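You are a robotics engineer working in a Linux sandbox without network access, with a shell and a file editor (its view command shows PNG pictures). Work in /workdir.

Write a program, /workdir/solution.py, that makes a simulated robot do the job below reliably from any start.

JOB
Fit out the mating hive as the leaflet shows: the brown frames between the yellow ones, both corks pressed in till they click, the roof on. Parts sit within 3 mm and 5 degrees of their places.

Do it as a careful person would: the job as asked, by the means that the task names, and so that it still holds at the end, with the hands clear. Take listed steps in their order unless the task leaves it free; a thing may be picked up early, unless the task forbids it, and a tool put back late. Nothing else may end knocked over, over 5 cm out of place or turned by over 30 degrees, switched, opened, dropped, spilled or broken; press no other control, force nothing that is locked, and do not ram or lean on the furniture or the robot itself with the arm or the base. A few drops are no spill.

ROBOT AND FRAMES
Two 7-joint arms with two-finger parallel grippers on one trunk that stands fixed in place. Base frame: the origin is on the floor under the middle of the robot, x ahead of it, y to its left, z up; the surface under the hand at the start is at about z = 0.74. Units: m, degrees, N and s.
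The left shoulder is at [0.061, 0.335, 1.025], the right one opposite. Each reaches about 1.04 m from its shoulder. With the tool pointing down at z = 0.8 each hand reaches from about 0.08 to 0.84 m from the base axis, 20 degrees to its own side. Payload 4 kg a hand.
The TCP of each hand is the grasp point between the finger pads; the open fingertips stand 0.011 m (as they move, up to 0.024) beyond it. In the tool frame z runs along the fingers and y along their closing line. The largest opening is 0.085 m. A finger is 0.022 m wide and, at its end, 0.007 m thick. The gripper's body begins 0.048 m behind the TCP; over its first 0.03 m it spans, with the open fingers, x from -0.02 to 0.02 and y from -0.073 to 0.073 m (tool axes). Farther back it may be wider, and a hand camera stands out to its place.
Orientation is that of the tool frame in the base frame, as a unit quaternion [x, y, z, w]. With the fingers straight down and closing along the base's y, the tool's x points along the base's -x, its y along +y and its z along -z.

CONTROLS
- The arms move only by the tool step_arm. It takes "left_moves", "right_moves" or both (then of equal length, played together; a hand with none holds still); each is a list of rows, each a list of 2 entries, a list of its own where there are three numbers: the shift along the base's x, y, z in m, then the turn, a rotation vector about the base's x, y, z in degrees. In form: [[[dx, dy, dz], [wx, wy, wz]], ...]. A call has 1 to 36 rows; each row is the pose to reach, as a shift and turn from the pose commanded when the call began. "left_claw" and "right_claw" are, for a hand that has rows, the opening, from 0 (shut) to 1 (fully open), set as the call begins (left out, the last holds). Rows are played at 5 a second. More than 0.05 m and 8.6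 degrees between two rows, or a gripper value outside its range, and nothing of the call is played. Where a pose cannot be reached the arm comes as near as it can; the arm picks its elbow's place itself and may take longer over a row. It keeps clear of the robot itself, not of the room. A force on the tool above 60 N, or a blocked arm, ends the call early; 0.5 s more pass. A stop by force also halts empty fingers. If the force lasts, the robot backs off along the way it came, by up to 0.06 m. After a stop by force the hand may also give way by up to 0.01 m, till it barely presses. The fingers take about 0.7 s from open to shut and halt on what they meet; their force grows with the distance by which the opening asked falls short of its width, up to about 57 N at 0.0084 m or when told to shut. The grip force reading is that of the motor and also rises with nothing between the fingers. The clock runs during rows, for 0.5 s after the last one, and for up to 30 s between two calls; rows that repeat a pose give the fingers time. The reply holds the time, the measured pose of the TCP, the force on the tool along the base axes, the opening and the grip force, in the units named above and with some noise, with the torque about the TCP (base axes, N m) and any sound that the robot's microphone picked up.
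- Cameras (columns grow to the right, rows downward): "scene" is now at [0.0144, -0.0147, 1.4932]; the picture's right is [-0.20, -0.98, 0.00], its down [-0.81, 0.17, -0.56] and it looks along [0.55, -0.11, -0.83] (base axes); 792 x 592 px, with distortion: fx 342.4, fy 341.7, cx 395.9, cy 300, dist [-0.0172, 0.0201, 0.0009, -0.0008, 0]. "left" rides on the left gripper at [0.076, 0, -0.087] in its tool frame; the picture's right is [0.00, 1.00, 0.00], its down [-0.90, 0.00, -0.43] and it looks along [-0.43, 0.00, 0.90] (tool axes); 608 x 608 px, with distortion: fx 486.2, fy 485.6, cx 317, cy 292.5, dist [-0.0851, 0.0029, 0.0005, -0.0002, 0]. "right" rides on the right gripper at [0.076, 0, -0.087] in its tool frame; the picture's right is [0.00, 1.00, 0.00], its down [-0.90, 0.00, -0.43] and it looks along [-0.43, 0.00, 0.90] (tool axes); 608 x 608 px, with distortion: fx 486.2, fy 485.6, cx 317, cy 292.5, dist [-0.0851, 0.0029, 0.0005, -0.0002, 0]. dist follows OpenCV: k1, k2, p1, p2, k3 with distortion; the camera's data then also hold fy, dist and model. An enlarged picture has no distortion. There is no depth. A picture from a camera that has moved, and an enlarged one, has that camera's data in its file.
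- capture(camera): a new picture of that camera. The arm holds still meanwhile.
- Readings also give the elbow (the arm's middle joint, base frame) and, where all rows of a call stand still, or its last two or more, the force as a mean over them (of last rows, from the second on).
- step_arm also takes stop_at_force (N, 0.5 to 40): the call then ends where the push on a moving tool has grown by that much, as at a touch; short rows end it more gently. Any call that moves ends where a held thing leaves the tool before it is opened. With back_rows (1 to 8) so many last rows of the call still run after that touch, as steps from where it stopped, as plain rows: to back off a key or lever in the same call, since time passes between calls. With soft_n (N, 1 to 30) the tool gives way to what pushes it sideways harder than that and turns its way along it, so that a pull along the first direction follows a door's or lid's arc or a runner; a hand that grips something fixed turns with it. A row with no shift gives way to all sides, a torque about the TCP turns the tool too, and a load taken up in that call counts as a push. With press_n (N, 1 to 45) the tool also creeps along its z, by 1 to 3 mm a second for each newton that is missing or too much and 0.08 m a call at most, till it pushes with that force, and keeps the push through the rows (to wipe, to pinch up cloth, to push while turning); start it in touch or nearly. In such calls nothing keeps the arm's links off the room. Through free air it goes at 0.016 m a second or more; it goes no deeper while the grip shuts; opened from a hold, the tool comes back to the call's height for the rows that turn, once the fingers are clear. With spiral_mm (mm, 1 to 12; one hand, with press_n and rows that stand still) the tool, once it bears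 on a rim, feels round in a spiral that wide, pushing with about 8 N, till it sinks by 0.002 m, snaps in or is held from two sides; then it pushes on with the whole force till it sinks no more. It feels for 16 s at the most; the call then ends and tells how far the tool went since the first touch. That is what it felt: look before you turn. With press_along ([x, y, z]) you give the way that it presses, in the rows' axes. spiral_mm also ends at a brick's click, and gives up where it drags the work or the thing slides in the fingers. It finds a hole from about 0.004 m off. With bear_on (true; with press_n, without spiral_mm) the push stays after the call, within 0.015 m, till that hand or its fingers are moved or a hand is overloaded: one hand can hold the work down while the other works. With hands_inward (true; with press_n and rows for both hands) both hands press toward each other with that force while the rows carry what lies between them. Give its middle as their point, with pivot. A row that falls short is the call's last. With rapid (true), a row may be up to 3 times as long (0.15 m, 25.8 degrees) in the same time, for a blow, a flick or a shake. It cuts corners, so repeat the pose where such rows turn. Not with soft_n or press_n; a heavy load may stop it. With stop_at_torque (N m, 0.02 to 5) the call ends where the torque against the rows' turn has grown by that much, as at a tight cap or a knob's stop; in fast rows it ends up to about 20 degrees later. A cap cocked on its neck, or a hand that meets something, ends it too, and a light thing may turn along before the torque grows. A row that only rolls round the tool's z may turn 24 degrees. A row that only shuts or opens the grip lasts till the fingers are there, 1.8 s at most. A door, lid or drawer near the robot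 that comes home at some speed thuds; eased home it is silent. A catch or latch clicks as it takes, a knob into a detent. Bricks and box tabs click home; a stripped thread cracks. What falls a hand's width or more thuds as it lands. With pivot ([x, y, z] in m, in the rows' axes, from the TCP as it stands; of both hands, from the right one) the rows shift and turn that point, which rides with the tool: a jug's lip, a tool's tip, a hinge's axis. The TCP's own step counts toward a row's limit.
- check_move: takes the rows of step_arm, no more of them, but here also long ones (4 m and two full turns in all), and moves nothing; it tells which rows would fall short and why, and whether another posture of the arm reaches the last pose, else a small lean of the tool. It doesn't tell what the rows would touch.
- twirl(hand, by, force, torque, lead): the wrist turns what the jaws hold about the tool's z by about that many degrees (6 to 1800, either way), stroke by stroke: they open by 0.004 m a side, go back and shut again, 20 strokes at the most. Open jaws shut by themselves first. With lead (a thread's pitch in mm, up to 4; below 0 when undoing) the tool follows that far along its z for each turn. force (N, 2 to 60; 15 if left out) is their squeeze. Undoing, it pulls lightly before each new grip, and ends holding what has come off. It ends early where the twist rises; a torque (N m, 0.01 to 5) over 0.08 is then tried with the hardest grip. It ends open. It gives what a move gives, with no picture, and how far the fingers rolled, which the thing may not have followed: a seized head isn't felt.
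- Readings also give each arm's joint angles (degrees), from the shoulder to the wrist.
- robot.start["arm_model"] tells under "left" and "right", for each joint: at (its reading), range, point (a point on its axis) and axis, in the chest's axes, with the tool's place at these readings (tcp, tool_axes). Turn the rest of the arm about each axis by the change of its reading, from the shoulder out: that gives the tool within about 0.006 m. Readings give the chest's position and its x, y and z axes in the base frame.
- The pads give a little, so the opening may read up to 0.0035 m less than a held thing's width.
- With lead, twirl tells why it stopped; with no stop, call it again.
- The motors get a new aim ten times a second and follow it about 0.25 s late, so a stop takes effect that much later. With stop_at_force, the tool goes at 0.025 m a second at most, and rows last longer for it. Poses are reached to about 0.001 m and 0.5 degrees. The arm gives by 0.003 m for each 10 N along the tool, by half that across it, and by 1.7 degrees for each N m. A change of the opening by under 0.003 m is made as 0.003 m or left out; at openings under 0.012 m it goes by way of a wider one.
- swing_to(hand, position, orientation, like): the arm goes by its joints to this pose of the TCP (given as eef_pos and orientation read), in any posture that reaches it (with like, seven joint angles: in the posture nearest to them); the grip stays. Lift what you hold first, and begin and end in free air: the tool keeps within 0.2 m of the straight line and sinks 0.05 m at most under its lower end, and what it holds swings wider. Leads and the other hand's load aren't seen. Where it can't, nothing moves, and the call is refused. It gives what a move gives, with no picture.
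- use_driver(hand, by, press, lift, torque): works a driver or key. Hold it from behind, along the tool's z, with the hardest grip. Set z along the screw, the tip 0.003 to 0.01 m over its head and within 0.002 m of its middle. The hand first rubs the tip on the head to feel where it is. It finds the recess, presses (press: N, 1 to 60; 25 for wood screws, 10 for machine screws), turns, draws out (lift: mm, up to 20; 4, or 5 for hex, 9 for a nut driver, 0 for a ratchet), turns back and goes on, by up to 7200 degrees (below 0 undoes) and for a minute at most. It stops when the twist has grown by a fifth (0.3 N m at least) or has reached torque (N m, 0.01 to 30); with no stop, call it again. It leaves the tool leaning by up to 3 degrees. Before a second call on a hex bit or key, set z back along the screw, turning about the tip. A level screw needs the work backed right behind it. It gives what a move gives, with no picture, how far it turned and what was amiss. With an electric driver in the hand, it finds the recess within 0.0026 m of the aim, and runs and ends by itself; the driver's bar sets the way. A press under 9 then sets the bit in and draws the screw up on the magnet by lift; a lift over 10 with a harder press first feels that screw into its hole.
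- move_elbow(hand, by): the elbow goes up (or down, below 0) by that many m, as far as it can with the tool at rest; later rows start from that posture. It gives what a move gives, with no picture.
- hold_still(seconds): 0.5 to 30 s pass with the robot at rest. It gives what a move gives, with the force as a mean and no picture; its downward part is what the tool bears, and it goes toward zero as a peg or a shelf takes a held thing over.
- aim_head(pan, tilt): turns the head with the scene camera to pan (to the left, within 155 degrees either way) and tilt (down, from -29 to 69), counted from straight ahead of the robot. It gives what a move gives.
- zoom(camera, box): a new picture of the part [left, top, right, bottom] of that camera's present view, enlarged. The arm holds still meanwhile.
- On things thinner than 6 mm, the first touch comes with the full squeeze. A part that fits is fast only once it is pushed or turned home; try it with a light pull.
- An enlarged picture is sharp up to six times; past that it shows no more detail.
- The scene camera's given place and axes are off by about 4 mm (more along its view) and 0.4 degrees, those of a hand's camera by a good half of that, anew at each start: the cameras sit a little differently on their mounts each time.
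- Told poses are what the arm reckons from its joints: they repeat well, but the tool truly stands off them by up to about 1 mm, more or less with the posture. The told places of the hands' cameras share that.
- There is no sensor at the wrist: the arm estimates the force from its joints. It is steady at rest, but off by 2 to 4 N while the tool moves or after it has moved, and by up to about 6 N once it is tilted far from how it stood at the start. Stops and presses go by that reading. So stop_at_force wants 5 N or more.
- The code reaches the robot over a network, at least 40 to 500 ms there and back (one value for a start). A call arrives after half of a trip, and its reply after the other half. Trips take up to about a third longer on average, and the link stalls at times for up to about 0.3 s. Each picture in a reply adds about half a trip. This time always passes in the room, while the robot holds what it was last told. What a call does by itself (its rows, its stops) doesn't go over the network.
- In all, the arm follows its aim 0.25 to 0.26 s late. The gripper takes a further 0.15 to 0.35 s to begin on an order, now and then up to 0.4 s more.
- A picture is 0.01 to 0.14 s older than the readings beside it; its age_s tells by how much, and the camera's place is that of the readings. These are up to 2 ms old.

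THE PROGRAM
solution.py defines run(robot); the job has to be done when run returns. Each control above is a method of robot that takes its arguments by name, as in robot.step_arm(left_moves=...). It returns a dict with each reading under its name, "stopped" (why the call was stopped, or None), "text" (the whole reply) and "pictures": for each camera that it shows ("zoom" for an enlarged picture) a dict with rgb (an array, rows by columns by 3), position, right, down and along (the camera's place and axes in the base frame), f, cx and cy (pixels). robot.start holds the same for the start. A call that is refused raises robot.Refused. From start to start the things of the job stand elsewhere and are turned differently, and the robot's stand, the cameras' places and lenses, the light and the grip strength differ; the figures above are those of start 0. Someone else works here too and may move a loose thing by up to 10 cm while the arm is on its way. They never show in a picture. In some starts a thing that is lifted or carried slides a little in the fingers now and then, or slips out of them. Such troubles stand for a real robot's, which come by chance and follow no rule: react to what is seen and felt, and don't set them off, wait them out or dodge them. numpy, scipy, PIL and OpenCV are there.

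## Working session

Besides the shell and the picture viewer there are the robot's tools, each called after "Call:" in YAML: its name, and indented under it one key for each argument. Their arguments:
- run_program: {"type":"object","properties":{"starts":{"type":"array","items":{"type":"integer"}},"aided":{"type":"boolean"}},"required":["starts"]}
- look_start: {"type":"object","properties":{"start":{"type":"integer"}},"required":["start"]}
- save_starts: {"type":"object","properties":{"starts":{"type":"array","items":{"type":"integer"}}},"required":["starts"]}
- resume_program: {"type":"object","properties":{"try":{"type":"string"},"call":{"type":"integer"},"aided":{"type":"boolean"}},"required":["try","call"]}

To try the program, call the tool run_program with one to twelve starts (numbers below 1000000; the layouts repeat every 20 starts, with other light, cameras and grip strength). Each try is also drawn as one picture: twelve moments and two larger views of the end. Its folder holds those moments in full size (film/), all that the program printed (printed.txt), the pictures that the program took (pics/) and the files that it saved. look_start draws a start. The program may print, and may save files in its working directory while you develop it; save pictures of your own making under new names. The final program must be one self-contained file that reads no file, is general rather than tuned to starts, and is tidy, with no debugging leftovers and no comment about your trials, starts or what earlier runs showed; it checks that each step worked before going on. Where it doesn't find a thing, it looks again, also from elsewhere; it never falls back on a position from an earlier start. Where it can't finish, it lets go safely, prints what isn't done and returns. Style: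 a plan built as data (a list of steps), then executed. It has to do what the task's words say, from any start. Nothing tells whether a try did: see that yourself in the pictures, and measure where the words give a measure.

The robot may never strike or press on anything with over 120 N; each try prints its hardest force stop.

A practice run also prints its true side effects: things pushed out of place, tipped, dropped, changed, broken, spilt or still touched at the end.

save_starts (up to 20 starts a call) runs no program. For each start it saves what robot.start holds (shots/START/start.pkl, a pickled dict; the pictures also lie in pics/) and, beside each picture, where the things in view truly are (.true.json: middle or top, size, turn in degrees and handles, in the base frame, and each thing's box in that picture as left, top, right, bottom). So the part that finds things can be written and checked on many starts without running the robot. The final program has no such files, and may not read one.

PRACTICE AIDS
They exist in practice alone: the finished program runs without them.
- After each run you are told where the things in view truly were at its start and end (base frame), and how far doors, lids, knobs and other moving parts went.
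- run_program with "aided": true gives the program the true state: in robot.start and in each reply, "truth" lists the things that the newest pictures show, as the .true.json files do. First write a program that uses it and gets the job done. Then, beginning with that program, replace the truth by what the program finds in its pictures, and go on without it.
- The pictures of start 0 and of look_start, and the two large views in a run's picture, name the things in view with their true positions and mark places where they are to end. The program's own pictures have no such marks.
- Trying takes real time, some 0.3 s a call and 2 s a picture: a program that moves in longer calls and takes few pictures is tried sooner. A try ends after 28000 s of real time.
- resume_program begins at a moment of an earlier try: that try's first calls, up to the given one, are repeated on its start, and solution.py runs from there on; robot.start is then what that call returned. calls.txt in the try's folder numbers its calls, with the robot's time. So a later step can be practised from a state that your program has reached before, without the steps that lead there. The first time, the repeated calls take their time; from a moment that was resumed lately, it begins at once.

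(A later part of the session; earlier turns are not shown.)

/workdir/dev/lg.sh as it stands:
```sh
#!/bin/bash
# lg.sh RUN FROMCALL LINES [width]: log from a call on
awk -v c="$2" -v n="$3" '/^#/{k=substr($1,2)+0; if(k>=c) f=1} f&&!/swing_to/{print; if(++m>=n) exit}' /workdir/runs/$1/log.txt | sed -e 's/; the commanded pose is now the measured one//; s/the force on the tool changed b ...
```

```bash
cd /workdir && dev/lg.sh 030_start315 466 34 170 | cut -c1-170; export OMP_NUM_THREADS=1 OPENBLAS_NUM_THREADS=1; grep -n "fit18[0-9] " runs/030_start315/log.txt | head -3 | cut -c1-60
```

```text
#466 t968 L n1 d(0.0,0.0,0.0) claw=1.0 at(513,14,970) err(-0.7,0.1,-0.9) 0.0deg F(2,1,0) gap85.1
   fit185 tol1.5 hive 0.63 mv0.2/0.0 e(0.4,-0.1,0.2)/0.1 | crown board 0.79 mv0.2/0.0 e(-0.2,-1.0,0.1)/-0.1 | second cork 0.66 mv1.0/0.4 e(0.1,-0.4,-0.3)
===== done second cork True miss 0.8 mm 1.7 deg
===== roof cpu 101
  > take roof right cost 0.2 (0, 0, 76) tilt 10 strain 0.2 crowd 0.0 drop 0 swivel 0
#470 t976 L n18 d(-233.3,536.6,148.8)  at(280,550,1120) err(-0.2,0.5,-0.5) 0.2deg F(2,-1,0) gap85.1 j(-14,-1,30,94,0,87,25)
#474 t981 R n1 d(0.0,0.0,0.0) claw=0.38 at(280,-550,1120) err(0.3,0.0,1.1) 0.0deg F(-2,0,2) gap32.3
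#475 t984 R n11 d(31.0,145.3,-135.3)  at(311,-404,985) err(0.3,0.4,0.9) 0.2deg F(0,0,2) gap32.3 j(-38,2,-11,118,-9,66,-55)
   fit186 tol1.5 roof 0.72 mv0.6/0.1 e(1.2,-0.6,0.3)/0.2
#478 t994 R n36 d(0.2,-0.4,-123.9) force=8.0 at(310,-405,861) err(-0.1,0.5,0.7) 0.3deg F(-2,1,2) gap32.3 j(-36,16,-10,131,-9,38,-53)
#479 t995 R n1 d(0.0,-0.1,-1.6) force=8.0 at(311,-405,860) err(0.5,0.1,0.8) 0.2deg F(-0,0,2) gap32.3
   fit187 tol1.5 roof 0.42 mv2.2/3.6 e(0.4,61.5,0.3)/0.6
   fit188 tol4 roof 0.42 mv2.2/3.6 e(0.4,61.5,0.3)/0.6
#482 t1001 R n18 d(1.7,4.4,-24.7) force=8.0 at(312,-401,835) err(-0.2,-0.7,0.5) 0.3deg F(-2,1,2) gap32.3
#483 t1002 R n1 d(0.0,0.0,0.0) claw=0.0 at(312,-401,835) err(-0.2,-0.4,0.5) 0.2deg F(-1,2,3) gap16.0
#484 t1005 R n7 d(0.0,0.0,40.0)  at(313,-401,875) err(0.4,0.4,0.7) 0.3deg F(0,0,-1) gap16.0
===== roof cpu 102
  > put roof right cost 0.0 (0, 0, 76) tilt 10 strain 0.0 crowd 0.0 drop 0 swivel 0
#485 t1008 R n15 d(192.4,332.7,129.0)  at(504,-68,1004) err(-0.3,0.7,0.2) 0.4deg F(-1,1,-1) gap16.0 j(9,29,-26,80,5,67,-129)
   fit190 tol1.5 roof 0.37 mv1.7/0.2 e(6.4,63.0,0.2)/0.6 inhand(-1.4,-0.1,1.0,0.2,0.0,-0.1)
   fit191 tol4 roof 0.37 mv1.8/0.2 e(6.4,63.1,0.2)/0.6 inhand(-1.4,-0.1,1.0,0.2,0.0,-0.1)
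   fit192 tol4 roof 0.37 mv4.3/0.2 e(6.4,63.1,0.2)/0.6 inhand(-1.5,-0.1,1.0,0.2,0.0,-0.1)
   fit193 tol4 roof 0.37 mv5.4/7.0 e(6.4,62.6,0.2)/0.6 inhand(-1.0,-0.1,0.9,0.2,0.0,-0.1)
   fit194 tol4 roof 0.37 mv2.7/7.0 e(6.4,63.1,0.2)/0.6 inhand(-1.5,-0.1,1.0,0.2,0.0,-0.1)
   fit195 tol4 roof 0.37 mv6.5/0.2 e(6.4,63.1,0.2)/0.6 inhand(-1.4,-0.1,1.0,0.2,0.0,-0.1)
   fit196 tol4 roof 0.37 mv3.7/0.2 e(6.4,63.1,0.2)/0.6 inhand(-1.5,-0.1,1.0,0.2,0.0,-0.1)
   fit197 tol4 roof 0.38 mv5.4/14.0 e(6.0,58.4,0.2)/0.6 inhand(3.2,-0.2,0.2,0.2,0.0,-0.1)
   fit198 tol4 roof 0.31 mv6.5/13.8 e(6.6,65.0,0.2)/0.6 inhand(-3.2,-0.1,1.4,0.2,-0.2,-0.0)
   fit199 tol1.5 hive 0.71 mv0.5/0.1 e(0.3,0.3,0.0)/0.1 | crown board 0.79 mv0.6/0.2 e(-0.1,-0.4,0.1)/-0.1
   fit200 tol0.8 hive 0.71 mv0.7/0.0 e(1.0,0.5,0.1)/0.1 | crown board 0.80 mv0.6/0.1 e(0.5,-0.3,0.1)/-0.2 | roof 0.38 mv1.7/0.0 e(6.1,60.1,0.2)/0.6 inhand(1.5,-0.1,0.5,0.
#489 t1017 R n19 d(0.7,2.1,-30.4) force=8.0 at(506,-67,982) err(0.3,-0.7,8.6) 0.4deg F(-2,0,-0) gap16.0 STOP row 17 (right hand): force; the commanded pose now lies on th
#490 t1019 R n6 d(0.0,0.0,22.4)  at(506,-66,1005) err(0.4,0.6,0.7) 0.0deg F(-1,0,-1) gap16.0
   fit201 tol1.5 roof 0.38 mv1.8/0.4 e(6.6,61.6,0.8)/0.3 inhand(-0.0,-0.0,0.8,-0.1,-0.3,-0.2)
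   fit202 tol4 roof 0.38 mv1.8/0.4 e(6.6,61.6,0.8)/0.3 inhand(-0.0,-0.0,0.8,-0.1,-0.3,-0.2)
467:   fit180 tol1.5 second cork 0.58 mv0.5/0.2 e(-0.0,0.0,-
468:   fit181 tol1.5 hive 0.62 mv0.2/0.0 e(0.3,0.2,0.3)/0.1 
469:   fit182 tol0.8 hive 0.62 mv0.2/0.0 e(0.2,0.3,0.2)/0.1 
```

```bash
cd /workdir && wc -l src/*.py && cat build.sh && cat src/60_handling.py
```

```text
   205 src/10_geometry.py
   322 src/20_models.py
   292 src/30_vision.py
   233 src/35_search.py
   252 src/40_arm.py
   206 src/50_world.py
   345 src/55_route.py
   248 src/58_bench.py
   348 src/60_handling.py
   111 src/70_plan.py
  2562 total
#!/bin/bash
# build.sh [extra files]: dev build with harness;  build.sh final: the plain program
cd /workdir
if [ "$1" = final ]; then cat src/*.py > solution.py; else cat src/*.py dev/harness.py "$@" > solution.py; fi
python3 -c "import ast;ast.parse(open('solution.py').read())" && wc -l solution.py


# ---------------------------------------------------------------------------------------------
# Taking, passing on and fitting parts
# ---------------------------------------------------------------------------------------------

SIDESTEPS = ((0, 0), (0, 0), (0.8, 0), (-0.8, 0), (0, 1), (0, -1))
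SLIDES = [shift(x * MM, 0, z * MM) @ turn("y", angle) for x, z, angle in
          ((0, 0, 0), (0, 5, 0), (0, 0, 7), (0, 0, -7), (5, 0, 0), (-5, 0, 0), (0, 5, 14), (0, 5, -14))]


@dataclass(eq=False)
class Seat:
    """Where a part belongs, in or on a base, and the points above it (mm) at which it is lined up.

    The part may have to be pressed till it clicks, and it may cover another one, which then has to sit right.
    """
    base: Thing
    offset: np.ndarray
    way_in: tuple
    awaits_click: bool = False
    covers: Thing = None

    @property
    def pose(self):
        return self.offset if self.base is None else self.base.pose @ self.offset

    def miss(self, part):
        """How far a part is from this seat: the distance of its middle, and the angle."""
        angle = min(apart(self.pose @ alike, part.pose)[1] for alike in part.kind.turns)
        if not part.kind.symmetry:
            angle = np.degrees(np.arccos(min(1.0, self.pose[:3, 2] @ part.pose[:3, 2])))
        return np.linalg.norm(apply(self.pose, part.shape.middle) - part.middle), angle

    def is_close_to(self, part):
        distance, angle = self.miss(part)
        return distance < 6 * MM and angle < 8

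    def is_filled_by(self, part):
        if part.kind is CORK:
            return self.is_close_to(part) and not self.awaits_click
        distance, angle = self.miss(part)
        return distance < 2.6 * MM and angle < 4


class Fitter:
    """Moves one part at a time from wherever it is to its seat."""

    def __init__(self, rig, bench):
        self.rig, self.bench = rig, bench
        self.astray = {}

    def advance(self, part):
        """Make the next move that brings a part nearer to being fitted."""
        seat = part.seat
        astray = [thing for thing, made_room_for in self.astray.items() if made_room_for.fitted]
        needed = [thing for bearer in astray + [seat.base, part] for thing in bearer.stack[::-1]]
        lost = [thing for thing in needed if thing.lost or thing.offset is None]
        busy = [hand for hand in self.rig.hands if hand.grip and hand.grip.part is not part]
        if busy:
            self.set_aside(busy[0])
        elif lost:
            self.bench.recover(lost[0])
        elif astray and not part.held and (way_back := self.way_back(astray[0])):
            self.slide(*way_back, self.astray[astray[0]])
        elif part.carrier is None and seat.is_close_to(part):
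            part.pass_to(seat.base)
            self.bench.confirm(part, [self.bench.overlook(part.middle, 0.33), self.rig.zoom(part.middle, 0.15)])
        elif seat.awaits_click and not part.held and seat.is_close_to(part):
            self.press(part)
        else:
            self.carry_on(part)

    def carry_on(self, part):
        bench, hands = self.bench, self.rig.hands
        best = route(part, hands, placed(bench.others(part)), bench.area)
        if best.then is None and part.held:
            return self.set_aside(part.carrier)
        if part.held and part.carrier.grip.setbacks >= 3:
            self.set_aside(part.carrier)
            return bench.review(part.seat.base)
        if not part.held and (best.cost > 12 or best.first.discredit >= 3):
            farthest = LEEWAY if part.kind in (BOARD, CORK, ROOF) else 0.11
            better = make_room(part, hands, bench.others(part), bench.laden, bench.area, farthest)
            if better.cost < best.cost - 2:
                return self.slide(better.first, better.then, part)
        if best.then is None:
            part.lost = True
            raise Trouble("no hand can bring it to its place")
        try:
            if not part.held:
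                self.take(best.first)
            elif best.then.hand is not part.carrier:
                self.hand_over(part, best.then.hand, best.then.grasp)
            elif best.then.snug:
                self.put(best.then, part.seat)
            else:
                self.put(best.then, Seat(None, best.then.place, ((0, 0, best.then.rise / MM), (0, 0, 15))))
        except Trouble:
            part.mishaps.append(best.then if part.held else best.first)
            if part.held:
                part.carrier.grip.setbacks += 1
            raise

    def way_back(self, thing):
        """The option and the slide that bring a thing back, as far as there is room, to where it stood."""
        obstacles = placed(self.bench.others(thing))
        load = placed(other for other in self.bench.others() if thing in other.stack[1:])
        for short in (0.0, 0.015, 0.03):
            slide = Slide(thing, short * unit(thing.slid) - thing.slid)
            if clearance([(self.bench.laden(thing), slide.motion() @ thing.pose)], obstacles, fine=False) > 4 * MM:
                if option := slide.best_option(self.rig.hands, obstacles, load):
                    return option, slide

    def slide(self, option, slide, for_part):
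        """Take hold of a thing, or bear on it, and draw it over the table."""
        hand, thing = option.hand, option.part
        try:
            self.close_on(option)
        except Trouble:
            thing.mishaps.append(option)
            raise
        try:
            goal = slide.motion() @ hand.aim
            if option.grasp.hold.squeeze:
                hand.feel(goal, force=25)
            else:
                hand.bear_down([hand.aim] * 6 + hand.line(hand.aim, goal, 6 * MM, 5))
        finally:
            thing.pass_to(None)
            thing.pose, thing.lost = settled(thing.shape, thing.pose), not thing.flat
            thing.slid = thing.slid + (thing.pose - option.place)[:3, 3]
            self.astray.pop(thing, None)
            if thing.seat is None and np.linalg.norm(thing.slid) > LEEWAY:
                self.astray[thing] = for_part
            self.let_go(option)
        if not thing.lost:
            self.inspect(thing, hand)

    def back_off(self):
        """After trouble: note what has slipped, lift the hands clear and untangle the arms."""
        for hand in self.rig.hands:
            if hand.grip and not hand.holding:
                self.forget(hand)
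            load = placed([hand.grip.part]) if hand.grip else []
            lift = CARRYING_HEIGHT - lowest(gripper(hand.pose, hand.gap / MM) + load)
            if lift > 0:
                hand.follow(hand.line(hand.aim, raised(hand.aim, lift), 0.015))
        self.bench.park(*(hand for hand in self.rig.hands if not hand.tangled))

    def forget(self, hand):
        """Note that a part has left a hand and will have to be looked for."""
        part, hand.grip = hand.grip.part, None
        part.pass_to(None)
        part.lost = True

    def set_aside(self, hand):
        """Lay a part down gently on a free spot of the table, as steadily as the hand can."""
        def cost(attitude):
            tool = shift(*HANDY_SPOT, TABLE) @ attitude @ inverse(part.offset)
            tipping = np.arccos(min(1.0, -(part.shape.steady_sides @ attitude[2, :3]).min()))
            return hand.strain(tool) + 4 * tipping if lowest(gripper(tool, grip.opening)) > TABLE + 2 * MM else np.inf

        grip, part = hand.grip, hand.grip.part
        obstacles = placed(self.bench.others(part))
        attitudes = [grounded(part.shape, pointing_down(side, tilt) @ part.offset)
                     for side in range(-135, 181, 45) for tilt in range(-60, 61, 15)]
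        for attitude in sorted(attitudes, key=cost)[:16]:
            for spot in free_spots(part, attitude, obstacles, self.bench.area):
                tool = spot @ inverse(part.offset)
                if hand.strain(tool) < np.inf and clearance(gripper(tool, grip.opening), obstacles) > 15 * MM:
                    self.bench.park(hand)
                    self.bench.travel(hand, raised(tool, 0.04))
                    hand.feel(raised(tool, -10 * MM))
                    self.forget(hand)
                    return self.let_go(grip)
        raise Trouble(f"there is no room to lay the {part.name} down")

    def take(self, option):
        part = option.part
        rise, haunt = 0.04 if part.flat else option.rise, (part.carrier, part.offset)
        self.close_on(option)
        if haunt[0]:
            part.haunts.append(haunt)
        option.hand.lift(rise)
        self.require_hold(option.hand)

    def close_on(self, option):
        """Bring a hand to a thing, looking on the way, and shut the fingers on it."""
        hand, part = option.hand, option.part
        before = self.bench.overview()
        hand.set_gap(option.opening * MM)
        self.bench.travel(hand, raised(option.hover, option.rise - 0.025))
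        planned = option.place
        for near in (False, True):
            if near and hand.feel(option.hover):
                raise Trouble("the hand met something on its way down")
            view = self.rig.capture(hand.name)
            if self.bench.shows(view, part):
                self.bench.confirm(part, [view])
            if not is_near(planned, part.pose, 12 * MM, 8):
                part.lost = part.carrier is None and not part.flat
                raise Trouble("it lies elsewhere than was thought")
            option.place = part.pose
        part.backdrop = before, part.pose
        try:
            hand.feel(option.hover @ shift(z=1 * MM), option.tool)
            if (inverse(hand.pose) @ option.tool)[2, 3] > 2 * MM:
                raise Trouble("the fingers met something on their way down")
            self.pinch(option)
        except Trouble:
            hand.move(option.hover, step=0.01)
            self.bench.confirm(part, [self.bench.overlook(part.stack[-1].middle, 0.28 + part.stack[-1].shape.radius / 2, hand)])
            raise

    def let_go(self, option):
        """Open the fingers a little, draw them out and lift the hand."""
        hand = option.hand
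        hand.grip = None
        hand.set_gap(option.opening * MM)
        if not option.snug:
            hand.move(hand.aim @ STANDOFF, step=0.01)
        hand.lift(0.08)

    def pinch(self, option):
        hand, part, hold = option.hand, option.part, option.grasp.hold
        hand.set_gap(max(0.0, hold.width - hold.squeeze) * MM, bearing_down=0 < hold.squeeze < np.inf)
        if not option.spans(hand.gap):
            hand.set_gap(option.opening * MM)
            raise Trouble("the fingers did not close on it")
        hand.grip, part.carrier, part.offset = option, hand, option.in_hand

    def require_hold(self, hand):
        if not hand.holding:
            raise Trouble("it slipped out of the fingers")

    def see_held(self, part, views, bases=()):
        """Measure how a part sits in the fingers, along with what it is to go into."""
        self.require_hold(part.carrier)
        pinch = part.carrier.grip.grasp.pinch
        guesses = [(part.pose, FINE)] + [(part.pose @ pinch @ slide @ inverse(pinch), COARSE) for slide in SLIDES]
        if self.bench.best_fit([part], views, guesses)[0] < CONVINCING:
            raise Trouble("it cannot be made out between the fingers")
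        if bases:
            self.bench.confirm(bases[0], views[::-1])
            self.bench.best_fit(list(bases[::-1]) + [part], views, [(bases[-1].pose, FINE[1:])])

    def hand_over(self, part, taker, grasp):
        giver = part.carrier
        held = giver.grip.grasp
        meet = meeting_place(giver, held, taker, grasp, part, placed(self.bench.others(part)))
        self.bench.park(giver)
        self.bench.travel(giver, meet @ held.tool)
        self.see_held(part, [self.rig.capture(giver.name), self.rig.zoom(part.middle, 0.1)])
        giver.move(meet @ inverse(part.offset))
        receive = Option(taker, grasp, part, meet, np.eye(4))
        taker.set_gap(receive.opening * MM)
        self.bench.travel(taker, receive.tool @ shift(z=-0.08))
        try:
            taker.move(receive.tool @ shift(z=-0.03), step=0.02)
            self.see_held(part, [self.rig.capture(hand.name) for hand in (giver, taker)])
            receive.place = part.pose
            if taker.feel(receive.tool @ shift(z=-0.029), receive.tool):
                raise Trouble("the hands met")
            self.require_hold(giver)
            self.pinch(receive)
        except Trouble:
            taker.move(taker.aim @ shift(z=-0.08), step=0.02)
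            raise
        giver.grip = None
        giver.set_gap((held.hold.width + held.hold.play) * MM)
        giver.move(giver.aim @ shift(z=-0.07), step=0.015)
        self.bench.park(taker)
        self.require_hold(taker)

    def put(self, option, seat):
        hand, part = option.hand, option.part

        def tool(point):
            return seat.pose @ pose(np.array(point) * MM) @ option.alike @ inverse(part.offset)

        def line_up(point):
            below = seat.covers if seat.covers and point == seat.way_in[0] else seat.base
            bases = below.stack if below else []
            for _ in range(3):
                views = [self.rig.capture(hand.name), self.rig.zoom((part.middle + seat.pose[:3, 3]) / 2, 0.15)]
                self.see_held(part, views, bases)
                distance, angle = apart(hand.pose @ part.offset, tool(point) @ part.offset)
                if not is_near(planned, seat.pose, 15 * MM, 8) or not all(base.fitted for base in bases[:-1]):
                    raise Trouble(f"the {bases[0].name} has shifted")
                if distance < 3 * MM and angle < 2:
                    return
                hand.move(tool(point), step=0.01)

        planned = seat.pose
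        self.bench.park(hand)
        self.bench.travel(hand, tool(seat.way_in[0]))
        bottom = option.drop / MM - 0.5
        for point, following in zip(seat.way_in, seat.way_in[1:] + ((0, 0, bottom),)):
            for sidestep in SIDESTEPS:
                line_up(point)
                start, goal = (tool(np.add(p, (*sidestep, 0))) for p in (point, following))
                if not hand.feel(start, start, goal) or (hand.pose - goal)[2, 3] < (7 if seat.awaits_click else 2) * MM:
                    break
                self.require_hold(hand)
                hand.lift((start - hand.aim)[2, 3])
            else:
                raise Trouble("it does not go in")
        self.require_hold(hand)
        part.carrier = seat.base
        part.pose, part.lie = seat.pose @ option.alike, np.eye(4)
        self.let_go(option)
        self.inspect(part, hand)

    def press(self, part):
        """Push a part down with shut fingertips, harder and harder, until it clicks; then ease off the same way."""
        def touch(hand, side, tilt):
            top = apply(part.pose, (0, 0, part.shape.high[2]))
            return pose(top) @ pointing_down(heading(top - hand.shoulder) + side, tilt) @ shift(z=-fingertip(0.0))

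        def cost(stance):
            T = touch(*stance)
            return stance[0].strain(T) + abs(stance[2]) / 10 + np.hypot(*np.divide(apart(stance[0].aim, T), (0.3, 90)))

        stance = min(itertools.product(self.rig.hands, range(-120, 121, 15), (0, 10, -10, 20, -20)), key=cost)
        hand = stance[0]
        self.bench.park(hand)
        self.bench.travel(hand, raised(touch(*stance), 0.07))
        self.inspect(part, hand)
        hand.set_gap(0.0)
        hand.move(raised(touch(*stance), 12 * MM), step=0.02)
        self.rig.sounds, idle = "", hand.read("wrist_force")
        hand.feel(raised(touch(*stance), -8 * MM))
        trail = [hand.aim]
        while not self.rig.clicked and hand.force < 52 and (touch(*stance) - hand.aim)[2, 3] < 0.07:
            yielded = shift(*0.15 * MM * (hand.read("wrist_force") - idle)[:2]) @ hand.aim
            hand.follow([raised(yielded, -depth * MM) for depth in (1, 2, 2)])
            trail.append(hand.aim)
        clicked = self.rig.clicked
        hand.follow(trail[::-1])
        hand.lift((touch(*stance) - hand.aim)[2, 3] + 0.06)
        hand.set_gap(FULL_GAP)
        self.inspect(part, hand)
        part.seat.awaits_click = not clicked and (part.pose - part.seat.pose)[2, 3] > 1.0 * MM

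    def inspect(self, part, hand):
        """Measure a part that has been let go, with the camera of a hand above it and with the scene camera."""
        self.bench.confirm(part, [self.rig.capture(hand.name), self.rig.zoom(part.middle, 0.15)])
```

```bash
cd /workdir && cat src/58_bench.py src/70_plan.py
```

```text
# ---------------------------------------------------------------------------------------------
# Keeping track of the table
# ---------------------------------------------------------------------------------------------

COARSE, FINE = (4.0, 2.0, 1.0, 0.5, 0.3), (1.5, 0.8, 0.4, 0.3)
SURVEY = [((x, y, TABLE + 0.05), radius) for x, radius in ((0.33, 0.22), (0.72, 0.25)) for y in (0.44, 0, -0.44)]
TOUR = [(x, y, TABLE) for x in (0.69, 0.4) for y in (0.0, 0.38, -0.38)]
SCENE_NUDGE, HAND_NUDGE = (1.0, 1.0, 1.5, 0.05, 0.05, 0.05), (0.4, 0.4, 0.4, 0.04, 0.04, 0.04)
SCENE_MOUNT, HAND_MOUNT = (4, 4, 7, 0.4, 0.4, 0.4), (3, 3, 4, 0.3, 0.3, 0.3)


def around(point, reach):
    return np.array(point[:2]) - reach, np.array(point[:2]) + reach


class Bench:
    """The things on the table, and the ways of seeing where they are."""

    def __init__(self, rig, things):
        self.rig, self.things = rig, things
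        self.area = None

    def others(self, *but, even_lost=False):
        """The things whose places are known, without the given ones and what those bear."""
        return [thing for thing in self.things if thing.known and not set(but) & set(thing.stack)
                and (even_lost or not any(bearer.lost for bearer in thing.stack))]

    def laden(self, thing):
        """The shape of a thing together with all that it bears."""
        def solids(bearer, T):
            return [solid for part in self.things if part.carrier is bearer and not part.lost
                    for solid in [s.unpainted_at(T @ part.offset) for s in part.shape.solids] + solids(part, T @ part.offset)]

        load = solids(thing, np.eye(4))
        return Shape(thing.shape.solids + load) if load else thing.shape

    def travel(self, hand, goal):
        """Take a hand and its load to a pose in free air, over everything else."""
        if not is_near(hand.aim, goal, 2 * MM, 1):
            load = [thing for thing in self.things if thing.carrier is hand]
            obstacles = placed(self.others(*load, even_lost=True))
            hand.move(*way(hand, goal, [(thing.shape, thing.offset) for thing in load], obstacles))

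    def park(self, *but):
        """Get the hands out of the way, except the given ones."""
        for hand in self.rig.hands:
            if hand in but or apart(hand.pose, hand.home)[0] < 0.02 and not hand.tangled:
                continue
            try:
                self.travel(hand, hand.home)
            except Trouble:
                if not hand.tangled:
                    raise
            if hand.grip is None or hand.tangled:
                hand.swing_home()

    def overlook(self, point, distance, hand=None, side=0):
        """A picture of a point from above, by the given hand or else by the nearest empty one."""
        def vantage(tilt, turned):
            T = pointing_down(heading(point - hand.shoulder) + turned, tilt)
            return pose(point - apply(T @ CAMERA_IN_TOOL, (0, 0, distance))) @ T

        point = np.array(point)
        hand = hand or min(self.rig.hands, key=lambda h: (h.grip is not None, np.linalg.norm(point - h.shoulder)))
        stances = [(abs(tilt - 12) / 40 + abs(less) / 60, vantage(tilt, side * (1 - less / 90)))
                   for tilt in range(-4, 50, 8) for less in (0, 30, 60)]
        self.park(hand)
        self.travel(hand, min(stances, key=lambda stance: stance[0] + hand.strain(stance[1]))[1])
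        if hand.grip is None and hand.gap < FULL_GAP - 5 * MM:
            hand.set_gap(FULL_GAP)
        return self.rig.capture(hand.name)

    def overview(self):
        self.park()
        return self.rig.capture("scene")

    def survey(self):
        self.park()
        return [self.rig.zoom(point, radius) for point, radius in SURVEY]

    def measure(self, things, views, tolerances=FINE, more=()):
        """Fit things to views.  Gives the evidence for each."""
        for view in views:
            view.nudge = np.eye(4)
        unknowns = [thing.unknown() for thing in things] + list(more)
        unknowns += [Unknown(view, "nudge", SCENE_NUDGE if view.camera == "scene" else HAND_NUDGE) for view in views]
        rest = [thing for thing in self.others() if thing not in things]
        matches = fit(things, views, unknowns, rest, tolerances)
        return [evidence(thing, views, [t for t in rest + things if t is not thing], [m for m in matches if m.thing is thing])
                for thing in things]

    def best_fit(self, things, views, guesses):
        """Fit things from each guess (the first thing's pose, tolerances) until one is beyond doubt; keep the best."""
        start, results = [thing.offset for thing in things], []
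        for T, tolerances in guesses:
            for thing, offset in zip(things, start):
                thing.offset = offset
            things[0].pose = T
            results.append((self.measure(things, views, tolerances), [thing.pose for thing in things]))
            if min(results[-1][0]) > BEYOND_DOUBT:
                break
        scores, poses = max(results, key=lambda result: sum(result[0]))
        scores = [score + BENEFIT_OF_DOUBT * isinstance(thing.carrier, Thing) for thing, score in zip(things, scores)]
        for thing, T, offset, score in zip(things, poses, start, scores):
            thing.offset = offset
            if score > CONVINCING:
                thing.pose = T
        return scores

    def search(self, thing, views, patch, change=None, headings=None):
        return Search(thing, self.laden(thing), views, self.others(thing), patch, change, headings)

    def accept(self, thing, sighting, better_than=CONVINCING):
        """Take a thing to be where it was sighted, if the evidence is good enough.  Tells whether it is."""
        if sighting.score > better_than:
            thing.carrier, thing.offset, thing.lie, thing.lost = None, sighting.pose, sighting.lie, False
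        return sighting.score > better_than

    def shows(self, view, thing):
        """Whether a view would show a fair bit of a thing's outline."""
        return Match(thing, view, placed(self.others(thing)), 1 * MM).count > 30

    def confirm(self, thing, views):
        """Measure a thing, and what it rests in, in fresh views; if it has been moved, search round about."""
        things = thing.stack[::-1]
        base = things[0]
        scores = self.best_fit(things, views, [(base.pose, FINE), (base.pose, COARSE)])
        if scores[0] < BEYOND_DOUBT and base.flat:
            search = self.search(base, views[:1], around(base.middle, 0.13), headings=(base.yaw - 40, base.yaw + 40))
            if self.accept(base, search.on_table([base.lie]), max(CONVINCING, scores[0] + 0.08)):
                scores = self.best_fit(things, views, [(base.pose, FINE)])
        if scores[-1] < CONVINCING:
            doubtful = next(t for t, score in zip(things, scores) if score < CONVINCING)
            doubtful.lost = True
            raise Trouble(f"the {doubtful.name} is not where it was")

    def review(self, base):
        """Measure a thing from above, and all that is seen of what it bears."""
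        views = [self.overlook(base.middle, 0.28 + base.shape.radius / 2), self.rig.zoom(base.middle, 0.15)]
        self.confirm(base, views)
        for thing in self.others():
            if thing.carrier is base and self.shows(views[0], thing):
                self.confirm(thing, views)

    def sight(self, thing, views, fresh, patch, change, hint=None):
        """The best sighting of a thing in a patch: where it has been or belongs, on the table, or leaning anywhere."""
        search = self.search(thing, views, patch, change)
        best = max(search.at([base.pose @ offset for base, offset in thing.haunts], likely=True),
                   *(search.on_table(thing.kind.lies if thing.seat else [thing.lie], [view]) for view in fresh))
        if not thing.seat:
            return best
        best = max(best, search.at([T for T in (best.pose, hint) if T is not None]))
        if best.score > BEYOND_DOUBT + 0.15 * (hint is not None):
            return best
        return max(best, *(search.anyhow(view) for view in fresh))

    def look_for(self, thing, point, change):
        """Look for a thing round a point, and then closely at what may be it.  Gives the best sighting."""
        point = np.array([*point[:2], TABLE + 0.04])
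        self.park()
        views = [self.rig.zoom(point, 0.22), self.overlook(point, 0.44)]
        for other in self.others(thing):
            if other.flat and np.linalg.norm(other.middle - point) < 0.25:
                self.best_fit([other], views, [(other.pose, FINE), (other.pose, COARSE)])
        sighting = self.sight(thing, views, views, around(point, 0.18), change)
        if sighting.score < FAINT:
            return sighting
        middle = apply(sighting.pose, thing.shape.middle)
        views.append(self.overlook(middle, 0.26 + thing.shape.radius / 2, side=70))
        return self.sight(thing, views, views[-1:], around(middle, 0.04), change, sighting.pose)

    def recover(self, thing):
        """Find a thing that has fallen, been moved or is hidden: at the likely places first, then everywhere."""
        def elsewhere():
            lies = thing.kind.lies if thing.known and thing.seat else thing.kind.lies[:1]
            sighting = self.search(thing, self.survey(), WHOLE_TABLE, change).on_table(lies)
            if sighting.score > FAINT:
                yield sighting.pose[:3, 3]
            yield from (other.middle for other in self.others(thing) if other.kind in (HIVE, HOLDER))
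            yield from TOUR

        likely, change, best = [thing.middle] if thing.known else [], None, Sighting()
        if thing.backdrop:
            before, former = thing.backdrop
            change = Change(before, self.overview(), (thing.shape, former), placed(self.others(thing)))
            likely = list(itertools.islice(change.centres(thing.shape.radius), 3)) + likely
        for number, point in enumerate(likely):
            if best.score < PLAIN and all(np.linalg.norm((point - other)[:2]) > 0.08 for other in likely[:number]):
                best = max(best, self.look_for(thing, point, change))
        if not self.accept(thing, best) and not any(self.accept(thing, self.look_for(thing, p, change)) for p in elsewhere()):
            thing.vain_searches += 1
            raise Trouble(f"the {thing.name} is nowhere to be seen")

    def locate(self, things, views):
        """Find things as they are laid out: with the scene camera, or else with the hands' cameras."""
        def missing():
            return [thing for thing in things if thing.lost or not thing.known]

        def sighting(thing, views, patch):
            return self.search(thing, views, patch).on_table(thing.kind.lies[:1])

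        for thing in missing():
            best = sighting(thing, views, WHOLE_TABLE)
            if FAINT < best.score < PLAIN + 0.05:
                middle = apply(best.pose, thing.shape.middle)
                best = max(best, sighting(thing, [self.overlook(middle, 0.42)], around(middle, 0.12)))
            self.accept(thing, best)
        for point in TOUR:
            if missing():
                view = self.overlook(point, 0.46)
                for thing in missing():
                    self.accept(thing, sighting(thing, [view], around(point, 0.28)))

    def calibrate(self, hand, hive):
        """Learn how a hand's camera truly sits, from three sides of the hive."""
        views = [self.overlook(hive.middle, 0.34, hand, side) for side in (-75, 0, 75)]
        learn_cast(views, self.others())
        mount, results = views[0].mount, []
        for start in (hive.pose, hive.pose @ turn("z", 180)):
            hive.pose, mount.error = start, np.eye(4)
            self.measure([hive], views, (8.0, 6.0) + COARSE, [Unknown(mount, "error", HAND_MOUNT)])
            results.append((min(self.measure([hive], [view], FINE[-1:])[0] for view in views), hive.pose, mount.error))
        score, hive.pose, mount.error = max(results, key=lambda result: result[0])
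        if score < CONVINCING:
            hive.lost, mount.error = True, np.eye(4)
            raise Trouble("the hive is not where it was")

    def calibrate_scene(self, hive):
        """Learn how the scene camera truly sits, now that the hands have measured the hive."""
        self.park()
        view = self.rig.zoom(hive.middle, 0.15)
        view.mount.error = np.eye(4)
        matches = fit([hive], [view], [Unknown(view.mount, "error", SCENE_MOUNT)], self.others(hive), (8.0, 6.0) + COARSE)
        if evidence(hive, [view], self.others(hive), matches) < CONVINCING or apart(np.eye(4), view.mount.error)[1] > 1.5:
            hive.lost, view.mount.error = True, np.eye(4)
            raise Trouble("the hive is not where it was")

    def tell_apart(self, frames, views):
        """Give the frames, brown ones first, the places in the holder at which their labels are least yellow."""
        def blueness(offset):
            label = apply(frames[0].carrier.pose @ offset, [(0, y * MM, 102 * MM) for y in range(-15, 16, 5)])
            view = min(views, key=lambda v: np.abs(v.project(label[3]) / v.size - 0.5).max())
            return np.median(view.tint(view.colours(view.project(label)[None]))[0, :, 1])

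        for frame, offset in zip(frames, sorted((frame.offset for frame in frames), key=blueness, reverse=True)):
            frame.offset = offset


# ---------------------------------------------------------------------------------------------
# The plan
# ---------------------------------------------------------------------------------------------

MOVES_PER_STEP = 24
SEARCHES_PER_THING = 2


@dataclass(frozen=True)
class Step:
    """Fit a part in a base, at a place in the base's frame, by way of points above that place (all in mm)."""
    part: str
    base: str
    place: tuple
    way_in: tuple
    clicks: bool = False
    covers: str = None


def down(*heights):
    return tuple((0, 0, height) for height in heights)


PLAN = [
    Step("entrance gate", "hive", (-30, -72.3, 12), ((0, -8, 125), (0, 0, 43))),
    Step("queen grid", "hive", (47, 0, 12), down(130, 106)),
    Step("feeder", "hive", (78.6, 0, 12), down(120)),
    Step("float", "feeder", (0, 0, 3), down(125, 105)),
    Step("first brown frame", "hive", (-48, 0, 20), down(120, 19)),
    Step("second brown frame", "hive", (-12, 0, 20), down(120, 19)),
    Step("first yellow frame", "hive", (-83.5, 0, 20), down(120, 19)),
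    Step("second yellow frame", "hive", (23.6, 0, 20), down(120, 19)),
    Step("crown board", "hive", (0, 0, 124), down(30, 8)),
    Step("first cork", "crown board", (-79, 0, 0), down(35, 14), clicks=True),
    Step("second cork", "crown board", (79, 0, 0), down(35, 14), clicks=True),
    Step("roof", "hive", (0, 0, 114), down(55, 24), covers="crown board"),
]

KINDS = {
    "leaflet": LEAFLET, "hive": HIVE, "roof": ROOF, "frame holder": HOLDER, "crown board": BOARD, "feeder": FEEDER,
    "float": FLOAT, "entrance gate": GATE, "gate rest": REST, "first cork": CORK, "second cork": CORK, "queen grid": GRID,
    "first brown frame": BROWN_FRAME, "second brown frame": BROWN_FRAME,
    "first yellow frame": YELLOW_FRAME, "second yellow frame": YELLOW_FRAME,
}


def get_bearings(rig, bench, things):
    """Clear the view, learn how the cameras sit and find everything on the table."""
    hive, holder, grid, leaflet = (things[name] for name in ("hive", "frame holder", "queen grid", "leaflet"))
    frames = [thing for thing in things.values() if thing.kind in (BROWN_FRAME, YELLOW_FRAME)]
    for part, offset in zip(frames + [grid], [shift(x * MM, 0, 20 * MM) for x in HOLDER_NOTCHES] + [GRID_IN_HOLDER]):
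        part.carrier, part.offset = holder, offset
    for hand in rig.hands:
        hand.swing_home()
    rig.call("aim_head", pan=0, tilt=54)
    rig.scene = rig.capture("scene")
    learn_cast([rig.scene], [])
    bench.accept(leaflet, bench.search(leaflet, [rig.scene], WHOLE_TABLE).on_table(LEAFLET.lies[:1]))
    bench.locate([hive], bench.survey())
    if not hive.known:
        raise Trouble("the hive is nowhere to be seen")
    for hand in rig.hands:
        bench.calibrate(hand, hive)
    bench.calibrate_scene(hive)
    views = bench.survey()
    bench.locate([thing for thing in things.values() if thing.carrier is None and thing is not leaflet], views)
    if not holder.known:
        raise Trouble("the frame holder is nowhere to be seen")
    bench.tell_apart(frames, views)
    bench.area = ConvexHull([thing.middle[:2] for thing in bench.others(leaflet)]).equations


def persist(fitter, name, action, attempts):
    """Carry out an action; after trouble, back off and try again.  Tells whether it went through."""
    for _ in range(attempts):
        try:
            action()
            return True
        except Trouble as trouble:
            print(f"{name}: {trouble}")
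            with suppress(Trouble):
                fitter.back_off()
    return False


def run(robot):
    rig = Rig(robot)
    things = {name: Thing(name, kind) for name, kind in KINDS.items()}
    bench = Bench(rig, list(things.values()))
    fitter = Fitter(rig, bench)
    for step in PLAN:
        part = things[step.part]
        part.seat = Seat(things[step.base], pose(np.array(step.place) * MM), step.way_in, step.clicks, things.get(step.covers))
        part.haunts.append((part.seat.base, part.seat.offset))

    def open_steps():
        return [step for step in PLAN if not things[step.part].fitted]

    moves = Counter()
    if persist(fitter, "looking round", lambda: get_bearings(rig, bench, things), 3):
        while open_steps() and moves[step := open_steps()[0]] < MOVES_PER_STEP:
            moves[step] += 1
            persist(fitter, step.part, lambda: fitter.advance(things[step.part]), 1)
            if any(thing.lost and thing.vain_searches >= SEARCHES_PER_THING for thing in things.values()):
                break
    for hand in rig.hands:
        persist(fitter, "letting go", lambda: hand.grip and fitter.set_aside(hand), 3)
    persist(fitter, "clearing the hands", bench.park, 3)
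    print("Not done: " + ", ".join(step.part for step in open_steps()) if open_steps() else "The hive is fitted out.")
```

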